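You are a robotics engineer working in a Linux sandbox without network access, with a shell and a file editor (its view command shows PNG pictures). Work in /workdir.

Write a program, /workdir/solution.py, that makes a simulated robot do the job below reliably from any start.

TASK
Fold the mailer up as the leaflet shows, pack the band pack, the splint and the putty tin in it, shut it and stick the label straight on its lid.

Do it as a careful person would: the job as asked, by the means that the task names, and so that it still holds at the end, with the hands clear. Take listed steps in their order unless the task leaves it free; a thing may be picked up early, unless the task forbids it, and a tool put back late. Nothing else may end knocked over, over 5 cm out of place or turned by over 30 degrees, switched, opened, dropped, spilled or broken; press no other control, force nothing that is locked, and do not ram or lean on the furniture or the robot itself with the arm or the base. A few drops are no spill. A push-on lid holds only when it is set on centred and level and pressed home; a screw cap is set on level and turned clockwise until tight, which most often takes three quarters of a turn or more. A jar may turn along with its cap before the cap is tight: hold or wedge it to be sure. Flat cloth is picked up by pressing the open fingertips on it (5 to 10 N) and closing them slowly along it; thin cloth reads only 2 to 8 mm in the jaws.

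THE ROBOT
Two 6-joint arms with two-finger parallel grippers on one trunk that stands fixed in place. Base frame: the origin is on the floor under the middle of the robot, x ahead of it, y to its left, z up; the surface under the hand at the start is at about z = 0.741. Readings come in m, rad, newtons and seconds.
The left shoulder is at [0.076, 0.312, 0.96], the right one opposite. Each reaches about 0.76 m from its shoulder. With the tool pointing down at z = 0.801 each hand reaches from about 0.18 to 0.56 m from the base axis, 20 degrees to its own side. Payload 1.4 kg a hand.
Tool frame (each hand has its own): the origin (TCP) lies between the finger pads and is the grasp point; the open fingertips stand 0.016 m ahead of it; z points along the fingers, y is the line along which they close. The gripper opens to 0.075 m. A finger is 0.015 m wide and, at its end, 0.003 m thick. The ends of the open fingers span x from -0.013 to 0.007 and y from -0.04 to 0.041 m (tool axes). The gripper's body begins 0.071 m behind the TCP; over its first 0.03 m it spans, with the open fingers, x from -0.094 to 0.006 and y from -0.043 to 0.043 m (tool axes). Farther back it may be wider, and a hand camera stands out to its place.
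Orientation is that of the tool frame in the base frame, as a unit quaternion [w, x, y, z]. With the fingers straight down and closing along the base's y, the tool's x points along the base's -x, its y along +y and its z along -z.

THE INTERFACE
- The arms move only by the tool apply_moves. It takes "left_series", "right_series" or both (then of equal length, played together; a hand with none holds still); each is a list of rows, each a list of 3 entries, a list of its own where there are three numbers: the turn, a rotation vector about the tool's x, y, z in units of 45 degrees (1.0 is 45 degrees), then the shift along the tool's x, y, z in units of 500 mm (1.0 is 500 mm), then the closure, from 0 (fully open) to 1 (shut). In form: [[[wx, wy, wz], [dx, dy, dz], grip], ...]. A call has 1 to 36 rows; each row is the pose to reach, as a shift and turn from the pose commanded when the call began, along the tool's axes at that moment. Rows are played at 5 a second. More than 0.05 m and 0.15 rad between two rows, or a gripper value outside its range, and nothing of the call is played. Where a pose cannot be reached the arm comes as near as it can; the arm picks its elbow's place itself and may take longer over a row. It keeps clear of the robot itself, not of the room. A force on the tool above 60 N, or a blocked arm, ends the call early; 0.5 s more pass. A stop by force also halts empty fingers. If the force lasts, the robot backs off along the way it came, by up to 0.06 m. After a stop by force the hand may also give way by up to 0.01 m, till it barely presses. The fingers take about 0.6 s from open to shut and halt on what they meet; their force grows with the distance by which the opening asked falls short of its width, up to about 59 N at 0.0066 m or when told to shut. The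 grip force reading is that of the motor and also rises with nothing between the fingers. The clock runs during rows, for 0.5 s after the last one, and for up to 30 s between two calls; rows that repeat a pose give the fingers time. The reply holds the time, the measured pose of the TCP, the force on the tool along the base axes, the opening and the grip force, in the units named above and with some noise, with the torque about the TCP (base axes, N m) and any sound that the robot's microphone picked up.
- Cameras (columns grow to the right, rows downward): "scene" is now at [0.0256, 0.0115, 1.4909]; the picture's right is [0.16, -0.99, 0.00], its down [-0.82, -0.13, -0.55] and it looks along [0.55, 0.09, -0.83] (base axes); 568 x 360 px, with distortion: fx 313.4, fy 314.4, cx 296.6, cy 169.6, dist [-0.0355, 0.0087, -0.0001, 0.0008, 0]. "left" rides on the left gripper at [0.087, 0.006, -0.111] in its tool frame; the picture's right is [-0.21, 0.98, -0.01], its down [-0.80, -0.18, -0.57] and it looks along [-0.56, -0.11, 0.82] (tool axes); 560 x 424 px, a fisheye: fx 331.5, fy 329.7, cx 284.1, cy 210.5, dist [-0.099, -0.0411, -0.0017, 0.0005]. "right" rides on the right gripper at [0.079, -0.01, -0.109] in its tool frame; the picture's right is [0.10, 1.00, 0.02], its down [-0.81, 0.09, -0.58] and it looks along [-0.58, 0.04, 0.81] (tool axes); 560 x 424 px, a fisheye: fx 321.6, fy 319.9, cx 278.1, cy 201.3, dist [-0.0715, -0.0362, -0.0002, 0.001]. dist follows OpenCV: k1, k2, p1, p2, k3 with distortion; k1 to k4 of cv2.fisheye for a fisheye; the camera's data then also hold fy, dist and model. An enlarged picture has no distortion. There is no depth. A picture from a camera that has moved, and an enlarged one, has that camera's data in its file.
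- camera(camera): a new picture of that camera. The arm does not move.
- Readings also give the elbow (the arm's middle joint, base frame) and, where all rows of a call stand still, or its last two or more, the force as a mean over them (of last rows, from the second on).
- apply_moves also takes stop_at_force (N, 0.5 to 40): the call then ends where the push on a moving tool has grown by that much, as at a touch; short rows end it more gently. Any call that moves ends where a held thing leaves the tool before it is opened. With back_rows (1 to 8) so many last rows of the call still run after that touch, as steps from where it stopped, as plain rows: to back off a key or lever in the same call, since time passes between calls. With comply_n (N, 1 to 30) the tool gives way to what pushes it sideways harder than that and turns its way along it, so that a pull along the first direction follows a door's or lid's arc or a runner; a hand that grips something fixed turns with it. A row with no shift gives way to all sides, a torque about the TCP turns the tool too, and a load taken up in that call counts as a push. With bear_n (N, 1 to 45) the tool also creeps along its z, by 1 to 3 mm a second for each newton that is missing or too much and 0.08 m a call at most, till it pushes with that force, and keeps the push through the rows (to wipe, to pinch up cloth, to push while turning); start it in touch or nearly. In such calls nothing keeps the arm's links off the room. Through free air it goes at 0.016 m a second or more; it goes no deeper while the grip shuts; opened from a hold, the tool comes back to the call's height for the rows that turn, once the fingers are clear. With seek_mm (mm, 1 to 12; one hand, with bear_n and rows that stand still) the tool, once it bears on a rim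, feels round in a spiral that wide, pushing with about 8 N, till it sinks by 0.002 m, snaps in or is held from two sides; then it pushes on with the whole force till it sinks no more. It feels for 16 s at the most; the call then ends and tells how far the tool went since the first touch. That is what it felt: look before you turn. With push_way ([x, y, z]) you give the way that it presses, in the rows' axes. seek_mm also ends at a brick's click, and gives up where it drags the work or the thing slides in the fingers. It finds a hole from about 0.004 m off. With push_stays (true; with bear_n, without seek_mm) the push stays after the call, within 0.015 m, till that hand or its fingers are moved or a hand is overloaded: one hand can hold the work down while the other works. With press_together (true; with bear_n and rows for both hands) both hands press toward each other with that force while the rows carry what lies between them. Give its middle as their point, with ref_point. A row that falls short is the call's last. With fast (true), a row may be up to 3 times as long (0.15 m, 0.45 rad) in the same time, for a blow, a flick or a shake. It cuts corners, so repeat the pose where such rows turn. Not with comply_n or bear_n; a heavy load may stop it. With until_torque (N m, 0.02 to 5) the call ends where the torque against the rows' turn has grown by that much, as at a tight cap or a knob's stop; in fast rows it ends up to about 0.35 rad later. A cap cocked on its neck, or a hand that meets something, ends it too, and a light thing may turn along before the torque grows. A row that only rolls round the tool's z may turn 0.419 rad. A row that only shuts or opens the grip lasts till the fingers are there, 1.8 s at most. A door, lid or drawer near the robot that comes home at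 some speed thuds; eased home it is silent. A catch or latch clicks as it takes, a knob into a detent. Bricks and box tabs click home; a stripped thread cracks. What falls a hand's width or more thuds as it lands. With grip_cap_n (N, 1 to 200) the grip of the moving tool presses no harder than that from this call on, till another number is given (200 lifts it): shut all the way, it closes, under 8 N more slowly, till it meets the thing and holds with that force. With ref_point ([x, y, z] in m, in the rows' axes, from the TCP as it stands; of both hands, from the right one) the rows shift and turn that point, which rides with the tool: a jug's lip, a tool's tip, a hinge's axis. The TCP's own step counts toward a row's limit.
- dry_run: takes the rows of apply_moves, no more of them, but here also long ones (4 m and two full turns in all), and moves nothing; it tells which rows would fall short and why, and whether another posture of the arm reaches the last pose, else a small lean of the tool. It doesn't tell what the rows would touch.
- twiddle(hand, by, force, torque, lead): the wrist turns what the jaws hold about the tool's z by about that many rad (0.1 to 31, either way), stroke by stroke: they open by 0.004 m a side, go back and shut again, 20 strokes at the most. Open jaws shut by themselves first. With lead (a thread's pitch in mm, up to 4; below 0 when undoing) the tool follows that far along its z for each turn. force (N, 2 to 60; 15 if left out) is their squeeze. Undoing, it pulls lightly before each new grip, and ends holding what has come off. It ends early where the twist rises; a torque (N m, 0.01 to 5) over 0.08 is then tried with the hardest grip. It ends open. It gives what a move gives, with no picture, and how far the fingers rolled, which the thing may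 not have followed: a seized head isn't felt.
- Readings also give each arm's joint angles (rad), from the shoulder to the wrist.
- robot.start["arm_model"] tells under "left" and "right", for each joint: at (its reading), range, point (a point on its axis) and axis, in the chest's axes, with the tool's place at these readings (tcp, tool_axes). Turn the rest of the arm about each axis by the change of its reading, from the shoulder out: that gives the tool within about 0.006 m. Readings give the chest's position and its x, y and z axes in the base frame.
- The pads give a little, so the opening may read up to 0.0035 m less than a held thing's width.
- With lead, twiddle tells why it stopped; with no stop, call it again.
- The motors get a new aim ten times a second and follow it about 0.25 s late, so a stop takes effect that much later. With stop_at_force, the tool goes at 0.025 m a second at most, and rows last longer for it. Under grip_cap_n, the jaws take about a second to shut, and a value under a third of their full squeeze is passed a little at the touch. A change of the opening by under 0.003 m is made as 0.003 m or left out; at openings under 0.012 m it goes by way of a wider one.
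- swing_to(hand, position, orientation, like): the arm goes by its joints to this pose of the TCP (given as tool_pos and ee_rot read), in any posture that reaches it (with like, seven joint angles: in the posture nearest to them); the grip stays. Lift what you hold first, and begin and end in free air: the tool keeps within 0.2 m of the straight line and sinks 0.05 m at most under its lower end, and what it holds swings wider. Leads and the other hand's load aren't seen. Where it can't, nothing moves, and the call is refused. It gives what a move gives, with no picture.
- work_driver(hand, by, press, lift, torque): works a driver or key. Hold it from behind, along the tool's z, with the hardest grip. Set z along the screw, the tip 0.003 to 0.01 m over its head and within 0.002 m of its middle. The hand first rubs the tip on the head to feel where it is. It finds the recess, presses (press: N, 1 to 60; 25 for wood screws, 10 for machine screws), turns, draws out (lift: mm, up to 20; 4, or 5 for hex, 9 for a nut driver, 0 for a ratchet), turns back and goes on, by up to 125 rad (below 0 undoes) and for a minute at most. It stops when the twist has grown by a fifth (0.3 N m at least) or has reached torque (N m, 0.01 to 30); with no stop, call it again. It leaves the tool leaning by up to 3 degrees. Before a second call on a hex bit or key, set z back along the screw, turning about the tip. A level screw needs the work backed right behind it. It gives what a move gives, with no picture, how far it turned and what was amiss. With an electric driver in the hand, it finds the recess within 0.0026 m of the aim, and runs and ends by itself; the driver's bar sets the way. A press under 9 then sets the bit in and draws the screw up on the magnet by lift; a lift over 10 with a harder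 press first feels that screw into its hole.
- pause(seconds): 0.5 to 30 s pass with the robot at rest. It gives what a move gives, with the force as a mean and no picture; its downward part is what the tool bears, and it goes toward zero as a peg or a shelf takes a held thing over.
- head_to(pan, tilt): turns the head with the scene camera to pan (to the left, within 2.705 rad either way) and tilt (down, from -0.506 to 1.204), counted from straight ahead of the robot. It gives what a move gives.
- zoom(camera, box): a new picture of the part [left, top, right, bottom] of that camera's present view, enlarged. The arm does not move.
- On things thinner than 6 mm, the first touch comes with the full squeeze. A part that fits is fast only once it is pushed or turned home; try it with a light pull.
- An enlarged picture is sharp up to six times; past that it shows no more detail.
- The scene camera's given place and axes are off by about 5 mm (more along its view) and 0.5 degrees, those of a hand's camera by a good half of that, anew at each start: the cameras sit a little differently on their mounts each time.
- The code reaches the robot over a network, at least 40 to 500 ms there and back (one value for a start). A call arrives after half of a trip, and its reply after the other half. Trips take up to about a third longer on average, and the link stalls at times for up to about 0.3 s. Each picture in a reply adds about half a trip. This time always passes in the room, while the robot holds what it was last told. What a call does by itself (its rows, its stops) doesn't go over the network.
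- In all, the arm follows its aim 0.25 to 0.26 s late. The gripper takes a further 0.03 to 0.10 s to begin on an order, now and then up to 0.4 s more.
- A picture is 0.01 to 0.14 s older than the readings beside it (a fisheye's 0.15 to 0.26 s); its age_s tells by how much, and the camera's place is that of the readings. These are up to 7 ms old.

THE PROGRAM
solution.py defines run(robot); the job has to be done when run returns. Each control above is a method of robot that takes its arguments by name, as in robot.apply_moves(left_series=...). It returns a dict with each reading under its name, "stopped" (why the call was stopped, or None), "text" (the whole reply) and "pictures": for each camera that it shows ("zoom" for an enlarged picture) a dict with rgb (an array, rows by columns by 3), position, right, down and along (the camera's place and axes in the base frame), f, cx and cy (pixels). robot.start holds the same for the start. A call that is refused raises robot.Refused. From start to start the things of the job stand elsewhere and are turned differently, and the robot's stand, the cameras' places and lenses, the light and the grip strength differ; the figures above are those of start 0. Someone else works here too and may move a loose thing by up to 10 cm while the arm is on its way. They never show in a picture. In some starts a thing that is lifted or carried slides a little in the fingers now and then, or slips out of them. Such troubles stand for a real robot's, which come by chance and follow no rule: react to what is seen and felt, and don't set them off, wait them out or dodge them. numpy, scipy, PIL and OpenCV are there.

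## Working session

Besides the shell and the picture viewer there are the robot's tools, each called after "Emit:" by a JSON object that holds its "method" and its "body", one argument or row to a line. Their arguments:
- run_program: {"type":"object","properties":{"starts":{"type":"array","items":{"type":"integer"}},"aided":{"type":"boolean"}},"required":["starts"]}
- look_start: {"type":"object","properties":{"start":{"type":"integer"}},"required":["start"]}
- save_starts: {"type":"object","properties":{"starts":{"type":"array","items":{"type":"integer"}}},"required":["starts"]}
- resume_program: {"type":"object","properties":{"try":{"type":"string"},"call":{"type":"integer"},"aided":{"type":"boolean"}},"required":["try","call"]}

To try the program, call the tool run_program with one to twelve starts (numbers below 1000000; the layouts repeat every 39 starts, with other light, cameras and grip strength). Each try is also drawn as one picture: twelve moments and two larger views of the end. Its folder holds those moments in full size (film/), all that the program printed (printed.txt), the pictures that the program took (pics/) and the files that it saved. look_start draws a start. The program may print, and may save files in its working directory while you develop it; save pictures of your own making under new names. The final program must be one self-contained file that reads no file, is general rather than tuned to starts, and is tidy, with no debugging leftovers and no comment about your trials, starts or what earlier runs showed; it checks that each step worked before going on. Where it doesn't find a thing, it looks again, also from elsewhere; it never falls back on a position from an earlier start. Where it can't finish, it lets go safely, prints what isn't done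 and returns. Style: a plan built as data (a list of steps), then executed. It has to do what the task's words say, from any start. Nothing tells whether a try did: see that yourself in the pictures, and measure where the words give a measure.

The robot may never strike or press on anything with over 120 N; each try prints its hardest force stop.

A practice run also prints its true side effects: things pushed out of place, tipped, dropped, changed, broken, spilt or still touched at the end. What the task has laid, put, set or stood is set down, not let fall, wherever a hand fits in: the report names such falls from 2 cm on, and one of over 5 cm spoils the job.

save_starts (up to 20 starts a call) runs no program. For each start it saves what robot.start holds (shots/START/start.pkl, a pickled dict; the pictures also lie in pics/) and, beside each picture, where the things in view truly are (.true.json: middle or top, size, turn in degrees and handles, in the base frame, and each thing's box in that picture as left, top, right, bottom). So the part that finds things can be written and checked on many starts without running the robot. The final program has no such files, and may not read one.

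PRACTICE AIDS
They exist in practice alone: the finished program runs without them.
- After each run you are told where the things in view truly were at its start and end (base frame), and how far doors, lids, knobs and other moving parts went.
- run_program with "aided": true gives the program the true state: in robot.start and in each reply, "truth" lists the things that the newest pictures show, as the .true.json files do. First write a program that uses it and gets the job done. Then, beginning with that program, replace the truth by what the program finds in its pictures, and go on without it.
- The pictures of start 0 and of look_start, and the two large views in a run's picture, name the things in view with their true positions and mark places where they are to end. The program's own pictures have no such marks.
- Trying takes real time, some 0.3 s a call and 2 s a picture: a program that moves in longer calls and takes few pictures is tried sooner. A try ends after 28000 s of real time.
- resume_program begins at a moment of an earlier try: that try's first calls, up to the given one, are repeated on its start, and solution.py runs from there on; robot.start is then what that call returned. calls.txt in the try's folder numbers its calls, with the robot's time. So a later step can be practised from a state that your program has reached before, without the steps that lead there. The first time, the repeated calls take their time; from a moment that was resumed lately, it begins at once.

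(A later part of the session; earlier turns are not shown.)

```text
truly, at the start (base frame, m): mailer middle [0.335, 0.062, 0.746], turned -84.0 degrees; band pack middle [0.52, 0.307, 0.754], turned 88.0 degrees; mailer inside top [0.339, 0.062, 0.748], turned -84.0 degrees; splint middle [0.279, 0.351, 0.754], turned -38.0 degrees; putty tin middle [0.341, -0.392, 0.754], turned -83.0 degrees; label middle [0.514, -0.235, 0.82], turned -58.0 degrees; mailer left wall top middle [0.318, 0.231, 0.746], turned to 0.0 degrees (shut 90.0, open 0.0); mailer left outer wall middle [0.321, 0.196, 0.746], turned to 0.0 degrees (shut 90.0, open 0.0); mailer right wall top middle [0.351, -0.107, 0.746], turned to 0.0 degrees (shut 90.0, open 0.0); mailer right outer wall middle [0.348, -0.073, 0.746], turned to 0.0 degrees (shut 90.0, open 0.0); mailer left inner wall middle [0.315, 0.265, 0.746], turned to 0.0 degrees (shut 90.0, open 0.0); mailer right inner wall middle [0.355, -0.142, 0.746], turned to 0.0 degrees (shut 90.0, open 0.0); mailer right front ear middle [0.256, -0.074, 0.746], turned to -0.0 degrees (shut 90.0, open 0.0); mailer left back ear middle [0.413, 0.197, 0.746], turned to 0.0 degrees (shut 90.0, open 0.0); mailer left front ear middle [0.231, 0.179, 0.746], turned to -0.0 degrees (shut 90.0, open 0.0); mailer right back ear middle [0.438, -0.056, 0.746], turned to 0.0 degrees (shut 90.0, open 0.0)
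truly, at the end (base frame, m): mailer middle [0.405, 0.104, 0.746], turned -95.0 degrees; band pack middle [0.38, 0.486, 0.754], turned -63.0 degrees; mailer inside top [0.409, 0.104, 0.748], turned -95.0 degrees; splint middle [0.279, 0.351, 0.754], turned -38.0 degrees; putty tin middle [0.341, -0.392, 0.754], turned -83.0 degrees; label middle [0.514, -0.235, 0.82], turned -58.0 degrees; mailer left inner wall middle [0.418, 0.256, 0.83], turned to 31.4 degrees (shut 90.0, open 0.0); mailer left wall top middle [0.417, 0.25, 0.797], turned to 1.4 degrees (shut 90.0, open 0.0); mailer left front ear middle [0.374, 0.211, 0.781], turned to 82.0 degrees (shut 90.0, open 0.0); mailer left outer wall middle [0.415, 0.228, 0.77], turned to 49.6 degrees (shut 90.0, open 0.0); mailer left lid wing middle [0.495, 0.212, 0.869], turned to 16.5 degrees (shut 90.0, open 0.0); mailer left back ear middle [0.455, 0.204, 0.781], turned to 82.1 degrees (shut 90.0, open 0.0); mailer front wall middle [0.338, 0.11, 0.777], turned to 80.0 degrees (shut 90.0, open 0.0); label feeder middle [0.545, -0.215, 0.782], turned -58.0 degrees; mailer right inner wall middle [0.389, -0.088, 0.781], turned to 35.2 degrees (shut 90.0, open 0.0); mailer tuck flap middle [0.51, 0.096, 0.952], turned to 0.0 degrees (shut 90.0, open 0.0)
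truly, parts that move: mailer left wall top turns from 90 (shut) to 0 (open) degrees: 0 at the start, -0.1 to 14.3 on the way, 1.4 at the end; mailer left outer wall turns from 90 (shut) to 0 (open) degrees: 0 at the start, 0 to 90.5 on the way, 49.6 at the end; mailer right wall top turns from 90 (shut) to 0 (open) degrees: 0 at the start, 0 to 15.2 on the way, 0.7 at the end; mailer right outer wall turns from 90 (shut) to 0 (open) degrees: 0 at the start, 0 to 9.2 on the way, 9.2 at the end; mailer left inner wall turns from 90 (shut) to 0 (open) degrees: 0 at the start, 0 to 57.4 on the way, 31.4 at the end; mailer right inner wall turns from 90 (shut) to 0 (open) degrees: 0 at the start, 0 to 64.8 on the way, 35.2 at the end; mailer right front ear turns from 90 (shut) to 0 (open) degrees: -0 at the start, -18.2 to 147.7 on the way, 85.1 at the end; mailer left back ear turns from 90 (shut) to 0 (open) degrees: 0 at the start, -11.5 to 140.6 on the way, 82.1 at the end

start 9: the program ran to its end; ended at 1950 s after 708 calls; force stops 0; side effects: none; picture: runs/114_start9/film.png
truly, at the start (base frame, m): mailer middle [0.325, 0.145, 0.742], turned -80.0 degrees; band pack middle [0.374, -0.265, 0.75], turned -179.0 degrees; mailer inside top [0.329, 0.146, 0.744], turned -80.0 degrees; splint middle [0.542, 0.409, 0.75], turned 23.0 degrees; putty tin middle [0.408, 0.394, 0.751], turned 103.0 degrees; label middle [0.656, -0.11, 0.816], turned -53.0 degrees; mailer right front ear middle [0.258, 0.003, 0.742], turned to -0.0 degrees (shut 90.0, open 0.0); mailer right wall top middle [0.356, -0.022, 0.742], turned to 0.0 degrees (shut 90.0, open 0.0); mailer right outer wall middle [0.35, 0.012, 0.742], turned to 0.0 degrees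 (shut 90.0, open 0.0); mailer right inner wall middle [0.362, -0.056, 0.742], turned to 0.0 degrees (shut 90.0, open 0.0); mailer front wall middle [0.234, 0.128, 0.742], turned to 0.0 degrees (shut 90.0, open 0.0); mailer left outer wall middle [0.301, 0.278, 0.742], turned to 0.0 degrees (shut 90.0, open 0.0); mailer left wall top middle [0.295, 0.312, 0.742], turned to 0.0 degrees (shut 90.0, open 0.0); mailer right back ear middle [0.438, 0.036, 0.742], turned to 0.0 degrees (shut 90.0, open 0.0); mailer left back ear middle [0.393, 0.287, 0.742], turned to 0.0 degrees (shut 90.0, open 0.0); mailer left front ear middle [0.212, 0.254, 0.742], turned to -0.0 degrees (shut 90.0, open 0.0)
truly, at the end (base frame, m): mailer middle [0.566, 0.05, 0.742], turned -146.0 degrees; mailer inside top [0.568, 0.046, 0.744], turned -146.0 degrees; splint middle [0.49, 0.03, 0.753], turned -56.0 degrees; putty tin middle [0.541, 0.075, 0.754], turned 42.0 degrees; label middle [0.656, -0.11, 0.816], turned -53.0 degrees
truly, parts that move: mailer right front ear turns from 90 (shut) to 0 (open) degrees: -0 at the start, -23.1 to 148.8 on the way, 89.6 at the end; mailer right wall top turns from 90 (shut) to 0 (open) degrees: 0 at the start, 0 to 82.6 on the way, 81 at the end; mailer right outer wall turns from 90 (shut) to 0 (open) degrees: 0 at the start, 0 to 90.8 on the way, 89.6 at the end; mailer right inner wall turns from 90 (shut) to 0 (open) degrees: 0 at the start, 0 to 123 on the way, 98.2 at the end; mailer front wall turns from 90 (shut) to 0 (open) degrees: 0 at the start, 0 to 144.6 on the way, 89.7 at the end; mailer left outer wall turns from 90 (shut) to 0 (open) degrees: 0 at the start, 0 to 91.7 on the way, 89.7 at the end; mailer left wall top turns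 from 90 (shut) to 0 (open) degrees: 0 at the start, -8.4 to 81.4 on the way, 78.1 at the end; mailer right back ear turns from 90 (shut) to 0 (open) degrees: 0 at the start, -13 to 143.2 on the way, 89.6 at the end

start 12: the program ran to its end; ended at 1686 s after 689 calls; force stops 0; side effects: none; picture: runs/114_start12/film.png
truly, at the start (base frame, m): mailer middle [0.45, 0.119, 0.736], turned -84.0 degrees; band pack middle [0.473, -0.23, 0.743], turned -16.0 degrees; mailer inside top [0.454, 0.119, 0.737], turned -84.0 degrees; splint middle [0.573, 0.466, 0.744], turned 74.0 degrees; putty tin middle [0.482, 0.424, 0.743], turned 27.0 degrees; label middle [0.66, -0.149, 0.809], turned -109.0 degrees; mailer right front ear middle [0.372, -0.017, 0.736], turned to -0.0 degrees (shut 90.0, open 0.0); mailer right wall top middle [0.468, -0.05, 0.736], turned to 0.0 degrees (shut 90.0, open 0.0); mailer right inner wall middle [0.472, -0.084, 0.736], turned to 0.0 degrees (shut 90.0, open 0.0); mailer right outer wall middle [0.464, -0.015, 0.736], turned to 0.0 degrees (shut 90.0, open 0.0); mailer front wall middle [0.358, 0.109, 0.736], turned to 0.0 degrees (shut 90.0, open 0.0); mailer right back ear middle [0.555, 0.002, 0.736], turned to 0.0 degrees (shut 90.0, open 0.0); mailer back wall middle [0.543, 0.129, 0.736], turned to -0.0 degrees (shut 90.0, open 0.0); mailer left front ear middle [0.346, 0.236, 0.736], turned to -0.0 degrees (shut 90.0, open 0.0); mailer left inner wall middle [0.429, 0.322, 0.736], turned to 0.0 degrees (shut 90.0, open 0.0); mailer right lid wing middle [0.647, 0.024, 0.736], turned to 0.0 degrees (shut 90.0, open 0.0)
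truly, at the end (base frame, m): mailer middle [0.433, 0.004, 0.736], turned -42.0 degrees; band pack middle [0.401, 0.057, 0.746], turned -132.0 degrees; splint middle [0.486, -0.026, 0.747], turned 50.0 degrees; putty tin middle [0.453, 0.016, 0.746], turned 54.0 degrees; label middle [0.66, -0.149, 0.809], turned -109.0 degrees; mailer left wall top middle [0.359, 0.071, 0.799], turned to 88.0 degrees (shut 90.0, open 0.0); mailer left back ear middle [0.381, 0.096, 0.765], turned to 89.6 degrees (shut 90.0, open 0.0); mailer left lid wing middle [0.367, 0.061, 0.819], turned to 101.8 degrees (shut 90.0, open 0.0); mailer left outer wall middle [0.356, 0.074, 0.767], turned to 89.6 degrees (shut 90.0, open 0.0)
truly, parts that move: mailer right front ear turns from 90 (shut) to 0 (open) degrees: -0 at the start, -20.7 to 147.4 on the way, 89.6 at the end; mailer right wall top turns from 90 (shut) to 0 (open) degrees: 0 at the start, 0 to 80.8 on the way, 78.5 at the end; mailer right inner wall turns from 90 (shut) to 0 (open) degrees: 0 at the start, 0 to 129.6 on the way, 100.7 at the end; mailer right outer wall turns from 90 (shut) to 0 (open) degrees: 0 at the start, 0 to 90.5 on the way, 89.7 at the end; mailer front wall turns from 90 (shut) to 0 (open) degrees: 0 at the start, 0 to 143.7 on the way, 90.5 at the end; mailer right back ear turns from 90 (shut) to 0 (open) degrees: 0 at the start, -26.7 to 144.5 on the way, 89.6 at the end; mailer back wall turns from 90 (shut) to 0 (open) degrees: -0 at the start, -0 to 147.1 on the way, 91.2 at the end; mailer left front ear turns from 90 (shut) to 0 (open) degrees: -0 at the start, -20.7 to 144.6 on the way, 89.5 at the end

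start 13: the program ran to its end; ended at 1715 s after 676 calls; force stops 0; side effects: none; picture: runs/114_start13/film.png
truly, at the start (base frame, m): mailer middle [0.454, 0.065, 0.744], turned 35.0 degrees; band pack middle [0.607, -0.306, 0.752], turned 35.0 degrees; mailer inside top [0.452, 0.068, 0.746], turned 35.0 degrees; splint middle [0.228, 0.353, 0.752], turned -179.0 degrees; putty tin middle [0.53, 0.379, 0.752], turned -123.0 degrees; label middle [0.515, -0.19, 0.818], turned -63.0 degrees; mailer lid middle [0.348, 0.216, 0.744], turned to -0.0 degrees (shut 90.0, open 0.0); mailer back wall middle [0.401, 0.141, 0.744], turned to -0.0 degrees (shut 90.0, open 0.0); mailer left lid wing middle [0.253, 0.15, 0.744], turned to 0.0 degrees (shut 90.0, open 0.0); mailer left back ear middle [0.297, 0.066, 0.744], turned to 0.0 degrees (shut 90.0, open 0.0); mailer tuck flap middle [0.298, 0.287, 0.744], turned to -0.0 degrees (shut 90.0, open 0.0); mailer right lid wing middle [0.442, 0.283, 0.744], turned to 0.0 degrees (shut 90.0, open 0.0); mailer right back ear middle [0.506, 0.213, 0.744], turned to 0.0 degrees (shut 90.0, open 0.0); mailer left outer wall middle [0.344, -0.013, 0.744], turned to 0.0 degrees (shut 90.0, open 0.0); mailer left wall top middle [0.316, -0.033, 0.744], turned to 0.0 degrees (shut 90.0, open 0.0); mailer right outer wall middle [0.565, 0.143, 0.744], turned to 0.0 degrees (shut 90.0, open 0.0)
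truly, at the end (base frame, m): mailer middle [0.347, 0.039, 0.744], turned -86.0 degrees; band pack middle [0.607, -0.306, 0.752], turned 35.0 degrees; mailer inside top [0.351, 0.039, 0.746], turned -86.0 degrees; splint middle [0.228, 0.353, 0.752], turned -179.0 degrees; putty tin middle [0.362, 0.495, 0.752], turned -117.0 degrees; label middle [0.514, -0.191, 0.818], turned -63.0 degrees; mailer left inner wall middle [0.334, 0.243, 0.745], turned to 0.8 degrees (shut 90.0, open 0.0); mailer left wall top middle [0.336, 0.209, 0.744], turned to 0.7 degrees (shut 90.0, open 0.0); mailer left front ear middle [0.274, 0.162, 0.774], turned to -0.9 degrees (shut 90.0, open 0.0); mailer left outer wall middle [0.338, 0.174, 0.744], turned to -0.0 degrees (shut 90.0, open 0.0); mailer left lid wing middle [0.448, 0.155, 0.827], turned to 40.6 degrees (shut 90.0, open 0.0); mailer right inner wall middle [0.36, -0.165, 0.745], turned to 0.3 degrees (shut 90.0, open 0.0); mailer left back ear middle [0.428, 0.172, 0.755], turned to 0.9 degrees (shut 90.0, open 0.0); mailer right wall top middle [0.357, -0.13, 0.744], turned to 1.1 degrees (shut 90.0, open 0.0); mailer right front ear middle [0.283, -0.092, 0.773], turned to -16.5 degrees (shut 90.0, open 0.0); mailer right outer wall middle [0.355, -0.096, 0.744], turned to -0.0 degrees (shut 90.0, open 0.0)
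truly, parts that move: mailer lid turns from 90 (shut) to 0 (open) degrees: -0 at the start, -0.2 to 82 on the way, 67.5 at the end; mailer back wall turns from 90 (shut) to 0 (open) degrees: -0 at the start, -0.2 to 20.4 on the way, 19.6 at the end; mailer left lid wing turns from 90 (shut) to 0 (open) degrees: 0 at the start, 0 to 91.7 on the way, 40.6 at the end; mailer left back ear turns from 90 (shut) to 0 (open) degrees: 0 at the start, -0.8 to 3.2 on the way, 0.9 at the end; mailer tuck flap turns from 90 (shut) to 0 (open) degrees: -0 at the start, -0.5 to 1.6 on the way, 1.2 at the end; mailer right lid wing turns from 90 (shut) to 0 (open) degrees: 0 at the start, 0 to 1.4 on the way, 0.9 at the end; mailer right back ear turns from 90 (shut) to 0 (open) degrees: 0 at the start, 0 to 7.5 on the way, 1.1 at the end; mailer left outer wall turns from 90 (shut) to 0 (open) degrees: 0 at the start, 0 to 4.6 on the way, -0 at the end

start 18: the program ran to its end; ended at 274 s after 165 calls; force stops 0; side effects: none; picture: runs/114_start18/film.png
truly, at the start (base frame, m): mailer middle [0.304, 0.117, 0.749], turned -98.0 degrees; band pack middle [0.343, 0.451, 0.756], turned 103.0 degrees; mailer inside top [0.308, 0.116, 0.75], turned -98.0 degrees; splint middle [0.233, -0.177, 0.757], turned 96.0 degrees; putty tin middle [0.257, 0.416, 0.756], turned -162.0 degrees; label middle [0.442, -0.198, 0.822], turned -61.0 degrees; mailer right outer wall middle [0.285, -0.017, 0.749], turned to 0.0 degrees (shut 90.0, open 0.0); mailer right wall top middle [0.28, -0.051, 0.749], turned to 0.0 degrees (shut 90.0, open 0.0); mailer right front ear middle [0.195, 0.004, 0.749], turned to -0.0 degrees (shut 90.0, open 0.0); mailer right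 inner wall middle [0.275, -0.085, 0.749], turned to 0.0 degrees (shut 90.0, open 0.0); mailer right back ear middle [0.377, -0.022, 0.749], turned to 0.0 degrees (shut 90.0, open 0.0); mailer front wall middle [0.212, 0.13, 0.749], turned to 0.0 degrees (shut 90.0, open 0.0); mailer back wall middle [0.396, 0.103, 0.749], turned to -0.0 degrees (shut 90.0, open 0.0); mailer left wall top middle [0.329, 0.285, 0.749], turned to 0.0 degrees (shut 90.0, open 0.0); mailer left outer wall middle [0.324, 0.251, 0.749], turned to 0.0 degrees (shut 90.0, open 0.0); mailer left front ear middle [0.232, 0.256, 0.749], turned to -0.0 degrees (shut 90.0, open 0.0)
truly, at the end (base frame, m): mailer middle [0.325, 0.09, 0.749], turned -90.0 degrees; band pack middle [0.343, 0.451, 0.756], turned 103.0 degrees; mailer inside top [0.329, 0.09, 0.75], turned -90.0 degrees; splint middle [0.233, -0.177, 0.757], turned 96.0 degrees; putty tin middle [0.257, 0.416, 0.756], turned -162.0 degrees; label middle [0.442, -0.198, 0.822], turned -61.0 degrees; mailer left inner wall middle [0.326, 0.294, 0.749], turned to 0.0 degrees (shut 90.0, open 0.0); mailer left wall top middle [0.326, 0.26, 0.749], turned to 0.1 degrees (shut 90.0, open 0.0); mailer left front ear middle [0.257, 0.217, 0.778], turned to -9.2 degrees (shut 90.0, open 0.0); mailer left outer wall middle [0.326, 0.225, 0.749], turned to 0.1 degrees (shut 90.0, open 0.0); mailer left back ear middle [0.417, 0.217, 0.749], turned to 0.2 degrees (shut 90.0, open 0.0); label feeder middle [0.475, -0.18, 0.785], turned -61.0 degrees; mailer right inner wall middle [0.324, -0.114, 0.749], turned to -0.0 degrees (shut 90.0, open 0.0); mailer left lid wing middle [0.511, 0.203, 0.756], turned to 17.0 degrees (shut 90.0, open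 0.0); mailer front wall middle [0.261, 0.09, 0.78], turned to 85.2 degrees (shut 90.0, open 0.0); mailer right wall top middle [0.324, -0.08, 0.749], turned to 0.0 degrees (shut 90.0, open 0.0)
truly, parts that move: mailer right outer wall turns from 90 (shut) to 0 (open) degrees: 0 at the start, 0 to 0 on the way, 0 at the end; mailer right wall top turns from 90 (shut) to 0 (open) degrees: 0 at the start, 0 to 0 on the way, 0 at the end; mailer right front ear turns from 90 (shut) to 0 (open) degrees: -0 at the start, -21.6 to -0 on the way, -9.2 at the end; mailer right inner wall turns from 90 (shut) to 0 (open) degrees: 0 at the start, 0 to 0 on the way, -0 at the end; mailer right back ear turns from 90 (shut) to 0 (open) degrees: 0 at the start, 0 to 0.1 on the way, 0.1 at the end; mailer front wall turns from 90 (shut) to 0 (open) degrees: 0 at the start, 0 to 144.1 on the way, 85.2 at the end; mailer back wall turns from 90 (shut) to 0 (open) degrees: -0 at the start, -0 to 0.1 on the way, -0 at the end; mailer left wall top turns from 90 (shut) to 0 (open) degrees: 0 at the start, 0 to 0.1 on the way, 0.1 at the end

start 20: the program ran to its end; ended at 639 s after 297 calls; force stops 0; side effects: none; picture: runs/114_start20/film.png
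truly, at the start (base frame, m): mailer middle [0.309, 0.08, 0.744], turned -92.0 degrees; band pack middle [0.373, -0.409, 0.751], turned -5.0 degrees; mailer inside top [0.313, 0.08, 0.745], turned -92.0 degrees; splint middle [0.449, 0.275, 0.751], turned -2.0 degrees; putty tin middle [0.534, 0.352, 0.752], turned 76.0 degrees; label middle [0.484, -0.267, 0.817], turned -96.0 degrees; mailer left back ear middle [0.405, 0.204, 0.744], turned to 0.0 degrees (shut 90.0, open 0.0); mailer left outer wall middle [0.314, 0.215, 0.744], turned to 0.0 degrees (shut 90.0, open 0.0); mailer left wall top middle [0.315, 0.25, 0.744], turned to 0.0 degrees (shut 90.0, open 0.0); mailer back wall middle [0.402, 0.076, 0.744], turned to -0.0 degrees (shut 90.0, open 0.0); mailer left inner wall middle [0.316, 0.284, 0.744], turned to 0.0 degrees (shut 90.0, open 0.0); mailer right wall top middle [0.302, -0.09, 0.744], turned to 0.0 degrees (shut 90.0, open 0.0); mailer right inner wall middle [0.301, -0.124, 0.744], turned to 0.0 degrees (shut 90.0, open 0.0); mailer left front ear middle [0.222, 0.211, 0.744], turned to -0.0 degrees (shut 90.0, open 0.0); mailer right outer wall middle [0.303, -0.055, 0.744], turned to 0.0 degrees (shut 90.0, open 0.0); mailer left lid wing middle [0.498, 0.188, 0.744], turned to 0.0 degrees (shut 90.0, open 0.0)
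truly, at the end (base frame, m): mailer middle [0.389, 0.073, 0.751], turned -91.0 degrees; band pack middle [0.373, -0.409, 0.751], turned -5.0 degrees; mailer inside top [0.394, 0.073, 0.752], turned -91.0 degrees; splint middle [0.371, 0.468, 0.751], turned 0.0 degrees; putty tin middle [0.534, 0.352, 0.752], turned 76.0 degrees; label middle [0.484, -0.267, 0.817], turned -96.0 degrees; mailer left inner wall middle [0.392, 0.277, 0.751], turned to 0.4 degrees (shut 90.0, open 0.0); mailer left front ear middle [0.327, 0.201, 0.788], turned to -6.7 degrees (shut 90.0, open 0.0); mailer left wall top middle [0.392, 0.243, 0.751], turned to 0.5 degrees (shut 90.0, open 0.0); mailer left outer wall middle [0.391, 0.208, 0.751], turned to 0.2 degrees (shut 90.0, open 0.0); label feeder middle [0.521, -0.271, 0.78], turned -96.0 degrees; mailer left back ear middle [0.482, 0.199, 0.748], turned to 0.2 degrees (shut 90.0, open 0.0); mailer right inner wall middle [0.387, -0.131, 0.751], turned to 0.4 degrees (shut 90.0, open 0.0); mailer front wall middle [0.329, 0.074, 0.789], turned to 84.5 degrees (shut 90.0, open 0.0)
truly, parts that move: mailer left back ear turns from 90 (shut) to 0 (open) degrees: 0 at the start, 0 to 0.2 on the way, 0.2 at the end; mailer left outer wall turns from 90 (shut) to 0 (open) degrees: 0 at the start, 0 to 0.4 on the way, 0.2 at the end; mailer left wall top turns from 90 (shut) to 0 (open) degrees: 0 at the start, -0.2 to 0.5 on the way, 0.5 at the end; mailer back wall turns from 90 (shut) to 0 (open) degrees: -0 at the start, -0 to 18.8 on the way, 14.2 at the end; mailer left inner wall turns from 90 (shut) to 0 (open) degrees: 0 at the start, -0.4 to 0.4 on the way, 0.4 at the end; mailer right wall top turns from 90 (shut) to 0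 (open) degrees: 0 at the start, 0 to 1.3 on the way, 0.9 at the end; mailer right inner wall turns from 90 (shut) to 0 (open) degrees: 0 at the start, 0 to 0.4 on the way, 0.4 at the end; mailer left front ear turns from 90 (shut) to 0 (open) degrees: -0 at the start, -17.8 to -0 on the way, -6.7 at the end

start 23: the program ran to its end; ended at 148 s after 99 calls; force stops 0; side effects: none; picture: runs/114_start23/film.png
truly, at the start (base frame, m): mailer middle [0.266, 0.171, 0.749], turned -92.0 degrees; band pack middle [0.32, -0.213, 0.757], turned 90.0 degrees; mailer inside top [0.27, 0.171, 0.751], turned -92.0 degrees; splint middle [0.439, 0.473, 0.757], turned 89.0 degrees; putty tin middle [0.329, 0.489, 0.758], turned 52.0 degrees; label middle [0.568, -0.09, 0.823], turned -99.0 degrees; mailer right inner wall middle [0.26, -0.033, 0.749], turned to 0.0 degrees (shut 90.0, open 0.0); mailer right wall top middle [0.261, 0.002, 0.749], turned to 0.0 degrees (shut 90.0, open 0.0); mailer right outer wall middle [0.262, 0.036, 0.749], turned to 0.0 degrees (shut 90.0, open 0.0); mailer right back ear middle [0.354, 0.041, 0.749], turned to 0.0 degrees (shut 90.0, open 0.0); mailer left wall top middle [0.271, 0.341, 0.749], turned to 0.0 degrees (shut 90.0, open 0.0); mailer left outer wall middle [0.27, 0.306, 0.749], turned to 0.0 degrees (shut 90.0, open 0.0); mailer left inner wall middle [0.272, 0.375, 0.749], turned to 0.0 degrees (shut 90.0, open 0.0); mailer right front ear middle [0.171, 0.047, 0.749], turned to -0.0 degrees (shut 90.0, open 0.0); mailer left back ear middle [0.362, 0.296, 0.749], turned to 0.0 degrees (shut 90.0, open 0.0); mailer left front ear middle [0.178, 0.301, 0.749], turned to -0.0 degrees (shut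 90.0, open 0.0)
truly, at the end (base frame, m): mailer middle [0.266, 0.171, 0.749], turned -92.0 degrees; band pack middle [0.32, -0.213, 0.757], turned 90.0 degrees; mailer inside top [0.27, 0.171, 0.751], turned -92.0 degrees; splint middle [0.439, 0.473, 0.757], turned 89.0 degrees; putty tin middle [0.329, 0.489, 0.758], turned 52.0 degrees; label middle [0.568, -0.09, 0.823], turned -99.0 degrees; mailer left inner wall middle [0.272, 0.375, 0.749], turned to 0.0 degrees (shut 90.0, open 0.0); mailer left wall top middle [0.271, 0.341, 0.749], turned to 0.0 degrees (shut 90.0, open 0.0); mailer left outer wall middle [0.27, 0.306, 0.749], turned to 0.0 degrees (shut 90.0, open 0.0); mailer left front ear middle [0.178, 0.301, 0.749], turned to -0.0 degrees (shut 90.0, open 0.0); mailer left back ear middle [0.362, 0.296, 0.749], turned to 0.0 degrees (shut 90.0, open 0.0); mailer left lid wing middle [0.455, 0.281, 0.749], turned to 0.0 degrees (shut 90.0, open 0.0); mailer front wall middle [0.174, 0.174, 0.749], turned to 0.0 degrees (shut 90.0, open 0.0); mailer back wall middle [0.36, 0.169, 0.749], turned to -0.0 degrees (shut 90.0, open 0.0); mailer leaflet middle [0.624, 0.56, 0.881], turned -75.0 degrees; mailer lid middle [0.451, 0.166, 0.749], turned to -0.0 degrees (shut 90.0, open 0.0)
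truly, parts that move: mailer right inner wall turns from 90 (shut) to 0 (open) degrees: 0 at the start, 0 to 0 on the way, 0 at the end; mailer right wall top turns from 90 (shut) to 0 (open) degrees: 0 at the start, 0 to 0 on the way, 0 at the end; mailer right outer wall turns from 90 (shut) to 0 (open) degrees: 0 at the start, 0 to 0 on the way, 0 at the end; mailer right back ear turns from 90 (shut) to 0 (open) degrees: 0 at the start, 0 to 0 on the way, 0 at the end; mailer left wall top turns from 90 (shut) to 0 (open) degrees: 0 at the start, 0 to 0 on the way, 0 at the end; mailer left outer wall turns from 90 (shut) to 0 (open) degrees: 0 at the start, 0 to 0 on the way, 0 at the end; mailer left inner wall turns from 90 (shut) to 0 (open) degrees: 0 at the start, 0 to 0 on the way, 0 at the end; mailer right front ear turns from 90 (shut) to 0 (open) degrees: -0 at the start, -0 to -0 on the way, -0 at the end

start 30: the program ran to its end; ended at 461 s after 200 calls; force stops 0; side effects: none; picture: runs/114_start30/film.png
truly, at the start (base frame, m): mailer middle [0.325, 0.038, 0.738], turned -125.0 degrees; band pack middle [0.474, 0.367, 0.746], turned -76.0 degrees; mailer inside top [0.328, 0.036, 0.74], turned -125.0 degrees; splint middle [0.51, -0.374, 0.746], turned 121.0 degrees; putty tin middle [0.279, 0.357, 0.746], turned 175.0 degrees; label middle [0.571, -0.243, 0.812], turned -78.0 degrees; mailer left front ear middle [0.322, 0.195, 0.738], turned to -0.0 degrees (shut 90.0, open 0.0); mailer left wall top middle [0.421, 0.178, 0.738], turned to 0.0 degrees (shut 90.0, open 0.0); mailer left outer wall middle [0.401, 0.15, 0.738], turned to 0.0 degrees (shut 90.0, open 0.0); mailer left inner wall middle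 [0.441, 0.207, 0.738], turned to 0.0 degrees (shut 90.0, open 0.0); mailer left back ear middle [0.473, 0.091, 0.738], turned to 0.0 degrees (shut 90.0, open 0.0); mailer front wall middle [0.248, 0.091, 0.738], turned to 0.0 degrees (shut 90.0, open 0.0); mailer back wall middle [0.402, -0.014, 0.738], turned to -0.0 degrees (shut 90.0, open 0.0); mailer left lid wing middle [0.543, 0.028, 0.738], turned to 0.0 degrees (shut 90.0, open 0.0); mailer right front ear middle [0.177, -0.014, 0.738], turned to -0.0 degrees (shut 90.0, open 0.0); mailer lid middle [0.477, -0.066, 0.738], turned to -0.0 degrees (shut 90.0, open 0.0)
truly, at the end (base frame, m): mailer middle [0.436, 0.024, 0.738], turned -101.0 degrees; band pack middle [0.474, 0.367, 0.746], turned -76.0 degrees; mailer inside top [0.44, 0.024, 0.74], turned -101.0 degrees; splint middle [0.51, -0.374, 0.746], turned 121.0 degrees; putty tin middle [0.279, 0.357, 0.746], turned 175.0 degrees; label middle [0.571, -0.243, 0.812], turned -78.0 degrees; mailer right inner wall middle [0.398, -0.176, 0.739], turned to -0.0 degrees (shut 90.0, open 0.0); mailer left front ear middle [0.37, 0.167, 0.738], turned to 0.1 degrees (shut 90.0, open 0.0); mailer left inner wall middle [0.475, 0.225, 0.739], turned to 0.0 degrees (shut 90.0, open 0.0); mailer right wall top middle [0.404, -0.142, 0.738], turned to 0.0 degrees (shut 90.0, open 0.0); mailer left wall top middle [0.468, 0.191, 0.739], turned to -0.0 degrees (shut 90.0, open 0.0); mailer left outer wall middle [0.462, 0.157, 0.738], turned to 0.2 degrees (shut 90.0, open 0.0); mailer right outer wall middle [0.411, -0.108, 0.738], turned to 0.1 degrees (shut 90.0, open 0.0); mailer right front ear middle [0.322, -0.083, 0.739], turned to 0.6 degrees (shut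 90.0, open 0.0)
truly, parts that move: mailer left front ear turns from 90 (shut) to 0 (open) degrees: -0 at the start, -0 to 0.1 on the way, 0.1 at the end; mailer left wall top turns from 90 (shut) to 0 (open) degrees: 0 at the start, 0 to 0.1 on the way, -0 at the end; mailer left outer wall turns from 90 (shut) to 0 (open) degrees: 0 at the start, 0 to 0.2 on the way, 0.2 at the end; mailer left inner wall turns from 90 (shut) to 0 (open) degrees: 0 at the start, 0 to 0 on the way, 0 at the end; mailer left back ear turns from 90 (shut) to 0 (open) degrees: 0 at the start, 0 to 0.1 on the way, 0 at the end; mailer front wall turns from 90 (shut) to 0 (open) degrees: 0 at the start, 0 to 0.5 on the way, 0 at the end; mailer back wall turns from 90 (shut) to 0 (open) degrees: -0 at the start, -0 to -0 on the way, 0 at the end; mailer left lid wing turns from 90 (shut) to 0 (open) degrees: 0 at the start, 0 to 0 on the way, 0 at the end

start 36: the program ran to its end; ended at 141 s after 120 calls; force stops 0; side effects: none; picture: runs/114_start36/film.png
truly, at the start (base frame, m): mailer middle [0.251, 0.193, 0.741], turned -87.0 degrees; band pack middle [0.294, 0.489, 0.749], turned -100.0 degrees; mailer inside top [0.255, 0.193, 0.743], turned -87.0 degrees; splint middle [0.447, 0.411, 0.748], turned -45.0 degrees; putty tin middle [0.335, -0.196, 0.749], turned -45.0 degrees; label middle [0.511, -0.182, 0.815], turned -110.0 degrees; mailer right inner wall middle [0.263, -0.011, 0.741], turned to 0.0 degrees (shut 90.0, open 0.0); mailer right wall top middle [0.261, 0.024, 0.741], turned to 0.0 degrees (shut 90.0, open 0.0); mailer right outer wall middle [0.259, 0.058, 0.741], turned to 0.0 degrees (shut 90.0, open 0.0); mailer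 right back ear middle [0.35, 0.071, 0.741], turned to 0.0 degrees (shut 90.0, open 0.0); mailer right front ear middle [0.167, 0.061, 0.741], turned to -0.0 degrees (shut 90.0, open 0.0); mailer left outer wall middle [0.243, 0.328, 0.741], turned to 0.0 degrees (shut 90.0, open 0.0); mailer right lid wing middle [0.443, 0.089, 0.741], turned to 0.0 degrees (shut 90.0, open 0.0); mailer left wall top middle [0.241, 0.363, 0.741], turned to 0.0 degrees (shut 90.0, open 0.0); mailer left back ear middle [0.335, 0.326, 0.741], turned to 0.0 degrees (shut 90.0, open 0.0); mailer back wall middle [0.344, 0.199, 0.741], turned to -0.0 degrees (shut 90.0, open 0.0)
truly, at the end (base frame, m): mailer middle [0.251, 0.193, 0.741], turned -87.0 degrees; band pack middle [0.294, 0.489, 0.749], turned -100.0 degrees; mailer inside top [0.255, 0.193, 0.743], turned -87.0 degrees; splint middle [0.447, 0.411, 0.748], turned -45.0 degrees; putty tin middle [0.422, -0.33, 0.749], turned -44.0 degrees; label middle [0.511, -0.182, 0.815], turned -110.0 degrees; mailer left inner wall middle [0.239, 0.397, 0.741], turned to 0.0 degrees (shut 90.0, open 0.0); mailer left wall top middle [0.241, 0.363, 0.741], turned to 0.0 degrees (shut 90.0, open 0.0); mailer left outer wall middle [0.243, 0.328, 0.741], turned to 0.0 degrees (shut 90.0, open 0.0); mailer left back ear middle [0.335, 0.326, 0.741], turned to 0.0 degrees (shut 90.0, open 0.0); mailer left front ear middle [0.152, 0.315, 0.741], turned to -0.0 degrees (shut 90.0, open 0.0); mailer left lid wing middle [0.429, 0.319, 0.741], turned to 0.0 degrees (shut 90.0, open 0.0); mailer back wall middle [0.344, 0.199, 0.741], turned to -0.0 degrees (shut 90.0, open 0.0); mailer front wall middle [0.158, 0.188, 0.741], turned to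 0.0 degrees (shut 90.0, open 0.0); mailer lid middle [0.435, 0.204, 0.741], turned to -0.0 degrees (shut 90.0, open 0.0); mailer tuck flap middle [0.523, 0.209, 0.741], turned to -0.0 degrees (shut 90.0, open 0.0)
truly, parts that move: mailer right inner wall turns from 90 (shut) to 0 (open) degrees: 0 at the start, 0 to 0 on the way, 0 at the end; mailer right wall top turns from 90 (shut) to 0 (open) degrees: 0 at the start, 0 to 0 on the way, 0 at the end; mailer right outer wall turns from 90 (shut) to 0 (open) degrees: 0 at the start, 0 to 0 on the way, 0 at the end; mailer right back ear turns from 90 (shut) to 0 (open) degrees: 0 at the start, 0 to 0 on the way, 0 at the end; mailer right front ear turns from 90 (shut) to 0 (open) degrees: -0 at the start, -0 to -0 on the way, -0 at the end; mailer left outer wall turns from 90 (shut) to 0 (open) degrees: 0 at the start, 0 to 0 on the way, 0 at the end; mailer right lid wing turns from 90 (shut) to 0 (open) degrees: 0 at the start, 0 to 0 on the way, 0 at the end; mailer left wall top turns from 90 (shut) to 0 (open) degrees: 0 at the start, 0 to 0 on the way, 0 at the end
```

```bash
cd /workdir && cat > tools/sum.py <<'E'
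"""compact story of runs: python3 tools/sum.py 'runs/114_*' ; prints only attempts that were not the last of their step, and troubles"""
import sys,glob,re
for d in sorted(glob.glob(sys.argv[1]),key=lambda s:int(s.split('start')[1])):
    L=open(d+'/log.txt').read().split('\n');steps=[]
    for l in L:
        m=re.match(r'STEP \[(\d+)s #(\d+)\] (.*) \((\d+)\)',l)
        if m: steps.append([m[3],m[2],[]])
        elif steps: steps[-1][2].append(l)
    out=[];i=0
    while i<len(steps):
        j=i
        while j+1<len(steps) and steps[j+1][0]==steps[i][0]: j+=1
        ls=[l for s in steps[i:j+1] for l in s[2]];tr={re.sub(r'.*?: (the )?','',l,1)[:90] for l in ls if l.startswith('PRINT Could')}
        again=any(s[0]==steps[i][0] for s in steps[:i])
        mv=''.join(c*sum(l.startswith('  '+k) for l in ls) for c,k in (('s','SLIDE'),('d','DRAG'),('h','HOOK')))
        if j>i or tr or again or len(mv)>2: out.append(f"{'AGAIN '*again}{steps[i][0].replace('the ','')}#{steps[i][1]} x{j-i+1} {mv} {' / '.join(tr)}".strip())
        i=j+1
    end=[l[6:50] for l in L if l.startswith(('PRINT Not','PRINT Done'))]+[l for l in L if l.startswith(('END','CRASH'))]
    print(d.split('/')[-1],*end);print('   ',' | '.join(out))
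E
python3 tools/sum.py 'runs/114_*'; sh fs.sh $(seq 0 38) | grep -v "[0-9] Done.|$"
```

```text
114_start0 Not done: lock the left side; lock the right END [980s #466] real 1627 cpu 110
    prise up front wall#79 x1 ssss | raise front wall#131 x1 sss | roll left side over#383 x2 | lock left side#428 x7  left hand has no room at stop 8 of its stroke @roll_side>plan>plan_stroke. / there is no place for the mailer where the hands have room @bring_to>best_place.
114_start1 Not done: prise up the front wall; raise the END [504s #226] real 839 cpu 22
    prise up front wall#79 x5 sssss
114_start3 Not done: roll the left side over; lock the  END [1346s #605] real 2195 cpu 145
    raise front wall#117 x1 sssss | prise up lid#212 x2 d | lift lid#255 x3 d | roll left side over#476 x4 ddd left hand has no room at stop 8 of its stroke @roll_side>plan>plan_stroke. | AGAIN raise right side#565 x1 | AGAIN roll left side over#579 x1 d left hand has no room at stop 8 of its stroke @roll_side>plan>plan_stroke.
114_start5 Not done: raise the right side; roll the lef END [1072s #430] real 1706 cpu 83
    prise up front wall#82 x2 s band pack is not between the fingers @set_aside>carry>feel. | raise right side#351 x5
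114_start9 Not done: fold the tuck flap; shut the lid;  END [1936s #708] real 3137 cpu 133
    lock left side#361 x2 | bend lid's wings#506 x1  a hand was stopped in its stroke @bend_wings>work_flaps. | stick label on#582 x4 ddddddddddddd left hand has no reach at stop 0 of its stroke @drag>plan>plan_stroke. / there is no place for the mailer where the hands have room @bring_to>best_place. | AGAIN fold tuck flap#704 x4  left hand has no reach at stop 0 of its stroke @drag>plan>plan_stroke.
114_start12 Not done: shut the lid; stick the label on END [1678s #686] real 2858 cpu 139
    turn in right front ear#212 x3  right hand was stopped on its way @fold_ear>begin>travel. | raise right side#329 x2 | pack band pack#442 x2  band pack is not between the fingers @pack>carry>feel. | fold tuck flap#518 x2 | stick label on#589 x1 ddddddddddd left hand has no room at stop 0 of its stroke @drag>plan>plan_stroke. | AGAIN shut lid#682 x4  right hand has no room at stop 0 of its stroke @drag>plan>plan_stroke. / left hand has no room at stop 0 of its stroke @drag>plan>plan_stroke.
114_start13 Not done: lift the lid; raise the back wall; END [1714s #676] real 2661 cpu 203
    prise up front wall#79 x1 sssssssssssss | raise front wall#242 x2 ssssssssssssssssssssssssssss left hand was stopped on its way @raise_front>begin>travel. | lift lid#574 x5 dd
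114_start18 Not done: lift the lid; raise the back wall; END [267s #165] real 433 cpu 14
    lift lid#145 x5  there is no place for the mailer where the hands have room @bring_to>best_place.
114_start20 Not done: raise the back wall; turn in the l END [639s #297] real 1064 cpu 71
    lift lid#145 x2  a hand was stopped in its stroke @lift_back>bend_over. | raise back wall#187 x5 d
114_start23 Not done: raise the front wall; prise up the END [132s #99] real 194 cpu 8
    raise front wall#79 x5  there is no place for the mailer where the hands have room @bring_to>best_place.
114_start30 Not done: prise up the front wall; raise the END [460s #200] real 750 cpu 22
    prise up front wall#79 x5 ssss
114_start36 Not done: raise the front wall; prise up the END [135s #120] real 225 cpu 23
    raise front wall#82 x5  left hand has no room at stop 0 of its stroke @drag>plan>plan_stroke.
9: slide 0 drag 0 carry 0 notat 0  [85s #48] real 1 cpu 1 Could not prise up the front wall: there is no place for the mailer where the hands have room @bring_to>|Not done: prise up the front wall; raise the front wall; prise up the lid; lift the lid; raise the back |
23: slide 4 drag 0 carry 2 notat 31  [291s #118] real 8 cpu 7 Could not prise up the lid: there is no place for the mailer where the hands have room @bring_to>best_pl|Not done: prise up the lid; lift the lid; raise the back wall; turn in the left back ear; turn in the le|/workdir/tools/sum.py:13: DeprecationWarning: 'count' is passed as positional argument
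  ls=[l for s in steps[i:j+1] for l in s[2]];tr={re.sub(r'.*?: (the )?','',l,1)[:90] for l in ls if l.startswith('PRINT Could')}
```

```bash
cd /workdir && sed -i 's/,l,1)\[:90\]/,l,count=1)[:90]/' tools/sum.py; for n in 1 30; do echo "== $n"; grep -vE "ITEM|LABEL|gauge|find the" runs/114_start$n/log.txt | cut -c1-200 | head -24; done
```

```text
== 1
  BLANK [409 -64 746] -66 err[-3 -2] -0.2 dz8.3 edge 0.251 0.03
  CAL 12/2.6 10/0.9 3/0.3 2/0.4 1/0.3 4/0.5 1/0.2 1/0.1 2/0.4 2/0.3
  SEEN [69s] [409 -64 746] -66 err[-3 -2] -0.2 c[96] 0s |
  CAL 9/2.6 5/1.0 5/0.1 3/0.4 1/0.2 1/0.2 2/0.3 1/0.0 1/0.1 1/0.3
  SEEN [124s] [409 -65 746] -66 err[-3 -3] -0.1 c[96] 0s |
STEP [124s #79] prise up the front wall (0) cpu 4
  CARRY splint [417 249 746] 109 to [392 440 746] -180
  SEEN [150s] [409 -65 746] -66 err[-3 -3] -0.2 c[96] 0s |
   [165s] 9/9 lag[-0 -1 1][-1 2 0]: l tip[-221 189 24] z[0 -0 -9] F[4 4 -1] o0 r tip[34 -99 25] z[0 -0 -9] F[1 2 -1] o0  
  SLIDE 4 to [413 40 746] -90, got to [413 40 746] -90
  SEEN [172s] [411 35 746] -88 err[-1 -3] -0.7 c[96] 0s |
   MOVED mailer [190s] [7 -1 0] -3 
   MOVED mailer [195s] [-1 -3 0] -4 
   [195s] 10/10 lag[3 -84 -32]: l tip[27 16 87] z[6 3 -6] F[-1 -3 -0] o74 r tip[63 4 -0] z[-4 -2 -8] F[1 1 25] o0  
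   MOVED mailer [208s] [-5 0 0] -5 
   [208s] 10/10 lag[4 -84 -29]: l tip[26 15 84] z[6 3 -6] F[-0 -1 -0] o74 r tip[65 -8 -1] z[-4 -3 -7] F[1 4 24] o0  
  SEEN [220s] [413 31 746] -100 err[-1 -3] -0.4 c[96] 0s |
STEP [220s #122] prise up the front wall (1) cpu 8
   [234s] 7/7 lag[1 1 1][-1 0 -0]: l tip[-167 -111 24] z[-0 0 -9] F[0 0 -2] o0 r tip[149 107 27] z[-1 1 -9] F[-0 -3 0] o0  
  SLIDE 2 to [413 40 746] -90, got to [413 40 746] -90
  SEEN [240s] [413 36 746] -95 err[-2 -3] 0.1 c[96] 0s |
   MOVED mailer [259s] [5 -2 0] -1 
   MOVED mailer [264s] [3 0 0] -8 
   [264s] 10/10 lag[6 -96 -37]: l tip[24 27 92] z[6 3 -6] F[1 -0 -1] o75 r tip[63 2 -2] z[-4 -2 -8] F[-0 2 25] o0  
== 30
  BLANK [332 33 735] -125 err[7 -5] -0.5 dz-1.6 edge 0.233 -0.05
  CAL 14/1.8 1/0.5 3/0.7 3/0.6 2/0.4 3/0.2 2/0.4 3/0.8 2/0.2 1/0.4
  SEEN [67s] [333 33 735] -125 err[8 -5] -0.5 c[96] 2s | Rfe=82
  CAL 10/1.4 12/1.9 3/0.3 2/0.3 1/0.3 - 2/0.4 2/0.3 1/0.4 2/0.1
  SEEN [122s] [332 33 735] -125 err[7 -5] -0.5 c[96] 1s | Rfe=82
STEP [122s #79] prise up the front wall (0) cpu 6
   [139s] 10/10 lag[2 2 1][-0 -0 -1]: l tip[-144 -117 24] z[-0 -0 -9] F[0 2 -1] o0 r tip[51 216 26] z[-0 -0 -9] F[1 -1 -0] o0  
  SLIDE 5 to [400 40 735] -90, got to [400 40 735] -90
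  SEEN [146s] [395 38 735] -96 err[7 -6] -0.5 c[96] 0s |
   MOVED mailer [170s] [7 -2 0] -2 
   [170s] 10/10 lag[3 -88 -35]: l tip[27 20 90] z[6 3 -6] F[-1 -2 -0] o75 r tip[63 4 -1] z[-4 -2 -8] F[1 5 24] o0  
   [182s] 10/10 lag[2 -88 -36]: l tip[28 19 91] z[6 3 -6] F[1 2 -2] o75 r tip[64 5 -1] z[-4 -2 -8] F[1 3 24] o0  
  SEEN [195s] [405 35 735] -99 err[7 -7] -0.8 c[97] 0s |
STEP [195s #105] prise up the front wall (1) cpu 9
   [209s] 7/7 lag[1 2 0][-1 -1 -1]: l tip[-165 -113 25] z[-0 0 -9] F[1 1 -1] o0 r tip[156 100 26] z[0 0 -9] F[-0 1 -1] o0  
  SLIDE 2 to [400 40 735] -90, got to [400 40 735] -90
  SEEN [215s] [402 35 735] -95 err[8 -7] -0.8 c[96] 0s |
   MOVED mailer [239s] [7 -2 0] -2 
   [239s] 10/10 lag[7 -96 -39]: l tip[23 27 94] z[6 3 -6] F[0 -0 1] o75 r tip[61 8 -1] z[-5 -2 -8] F[1 5 23] o0  
   MOVED mailer [252s] [5 -1 0] -1 
   [252s] 10/10 lag[5 -97 -42]: l tip[25 29 97] z[6 3 -6] F[-0 -4 -1] o75 r tip[62 10 -1] z[-4 -2 -8] F[1 6 24] o0  
  SEEN [265s] [416 32 735] -99 err[7 -7] -1.0 c[96] 0s |
STEP [265s #131] prise up the front wall (2) cpu 13
   [280s] 7/7 lag[2 -1 -1][-1 0 1]: l tip[-168 46 26] z[-0 0 -9] F[1 -1 -0] o0 r tip[203 -57 24] z[0 -0 -9] F[-4 2 -3] o0  
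```

```bash
cd /workdir && for n in 0 3 5 9 12 13 18 20; do echo "== $n"; awk '/^STEP.*prise up the front/{p=1} /^STEP.*raise the front/{p=0} p' runs/114_start$n/log.txt | grep -E "^   \[|MOVED|SEEN" | tail -4 | cut -c1-180; done
```

```text
== 0
   [172s] 7/7 lag[-0 1 1][-2 1 3]: l tip[-178 -79 24] z[-0 -0 -9] F[-0 2 -1] o0 r tip[165 95 24] z[-1 1 -9] F[1 -4 -1] o0  
  SEEN [179s] [457 7 743] -92 err[-3 -8] -1.0 c[95] 0s |
   [200s] 10/10 lag[7 3 11]: l tip[23 -72 43] z[6 0 -7] F[2 -8 0] o75 r tip[59 -0 -2] z[-3 -0 -8] F[-1 5 22] o0  F=33
  SEEN [218s] [457 7 743] -92 err[-3 -8] 0.0 c[94] 3s | F=33
== 3
   MOVED mailer [168s] [13 -5 0] -4 
   [168s] 10/10 lag[10 -78 -22]: l tip[20 10 76] z[6 2 -6] F[2 4 -1] o74 r tip[64 14 -0] z[-5 -2 -8] F[-0 5 22] o0  
   [181s] 10/10 lag[7 -13 6]: l tip[23 -55 48] z[6 1 -7] F[1 -9 2] o75 r tip[64 14 -1] z[-4 -2 -8] F[1 5 23] o0  F=41
  SEEN [198s] [425 -48 747] -105 err[-1 -4] -0.0 c[95] 1s | F=20
== 5
   [192s] 10/10 lag[-2 -1 -1][-3 -2 1]: l tip[-219 32 26] z[0 0 -9] F[-0 2 -1] o0 r tip[162 -2 24] z[0 0 -9] F[-1 -1 -0] o0  
  SEEN [199s] [340 79 759] -112 err[-7 -9] 0.1 c[96] 0s |
   [224s] 10/10 lag[5 -1 6]: l tip[25 -67 49] z[6 0 -7] F[-1 -16 2] o75 r tip[67 5 -2] z[-4 -2 -8] F[1 3 22] o0  F=39
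  SEEN [244s] [343 78 759] -113 err[-7 -9] 0.0 c[97] 0s | F=22
== 9
   MOVED mailer [208s] [20 0 0] -8 
   [208s] 10/10 lag[-1 -67 -20]: l tip[31 -2 75] z[6 2 -6] F[1 1 -2] o75 r tip[66 11 -3] z[-5 0 -8] F[2 3 24] o0  F=8
   [222s] 10/10 lag[4 -37 -7]: l tip[26 -32 62] z[6 1 -7] F[-0 -5 0] o75 r tip[66 12 -2] z[-5 0 -8] F[1 4 25] o0  F=64
  SEEN [236s] [401 91 744] -91 err[4 -5] 0.0 c[95] 4s | F=31
== 12
   MOVED mailer [145s] [15 -1 0] -5 
   [145s] 10/10 lag[2 -82 -27]: l tip[28 13 82] z[6 2 -6] F[-0 -2 -0] o75 r tip[63 9 -4] z[-5 0 -8] F[1 2 24] o0  F=6
   [157s] 10/10 lag[3 -28 -5]: l tip[27 -41 60] z[6 1 -7] F[-2 -7 3] o75 r tip[63 9 -4] z[-5 -0 -8] F[0 9 24] o0  F=59
  SEEN [170s] [464 116 741] -90 err[-3 -2] 0.0 c[96] 2s | F=27
== 13
  SEEN [490s] [502 93 741] -50 err[0 4] 0.7 c[94] 0s |
   [511s] 10/10 lag[14 -42 3]: l tip[16 -26 52] z[6 1 -7] F[1 0 -1] o75 r tip[54 -1 -2] z[-5 5 -5] F[2 3 22] o0  F=14
   [522s] 10/10 lag[10 -41 -1]: l tip[20 -27 56] z[6 1 -7] F[3 -3 2] o75 r tip[54 -3 -2] z[-5 5 -6] F[1 5 22] o0  F=84
  SEEN [535s] [502 93 741] -50 err[0 4] 0.7 c[94] 5s | F=40
== 18
   [122s] 9/9 lag[3 2 0][1 -2 -1]: l tip[-181 1 25] z[-0 -0 -9] F[0 1 -1] o0 r tip[179 142 26] z[-0 0 -9] F[-2 2 -0] o0  
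  SEEN [128s] [349 104 754] -104 err[-6 -5] -0.2 c[96] 0s |
   [150s] 10/10 lag[8 -2 3]: l tip[22 -67 51] z[6 0 -7] F[-1 -10 2] o75 r tip[64 3 -0] z[-4 -2 -8] F[1 3 24] o0  F=43
  SEEN [168s] [349 103 754] -104 err[-6 -6] -0.2 c[96] 0s | F=23
== 20
   MOVED mailer [148s] [23 -3 0] -9 
   [148s] 10/10 lag[25 -14 17]: l tip[5 -55 37] z[5 1 -7] F[-4 -11 -1] o75 r tip[63 16 -2] z[-5 -2 -8] F[3 6 26] o0  F=25
   [160s] 10/10 lag[8 -37 -6]: l tip[22 -32 61] z[6 1 -7] F[3 -2 -2] o75 r tip[63 17 -3] z[-5 -2 -8] F[3 9 26] o0  F=61
  SEEN [172s] [406 3 743] -104 err[8 3] -0.4 c[96] 2s | F=28
```

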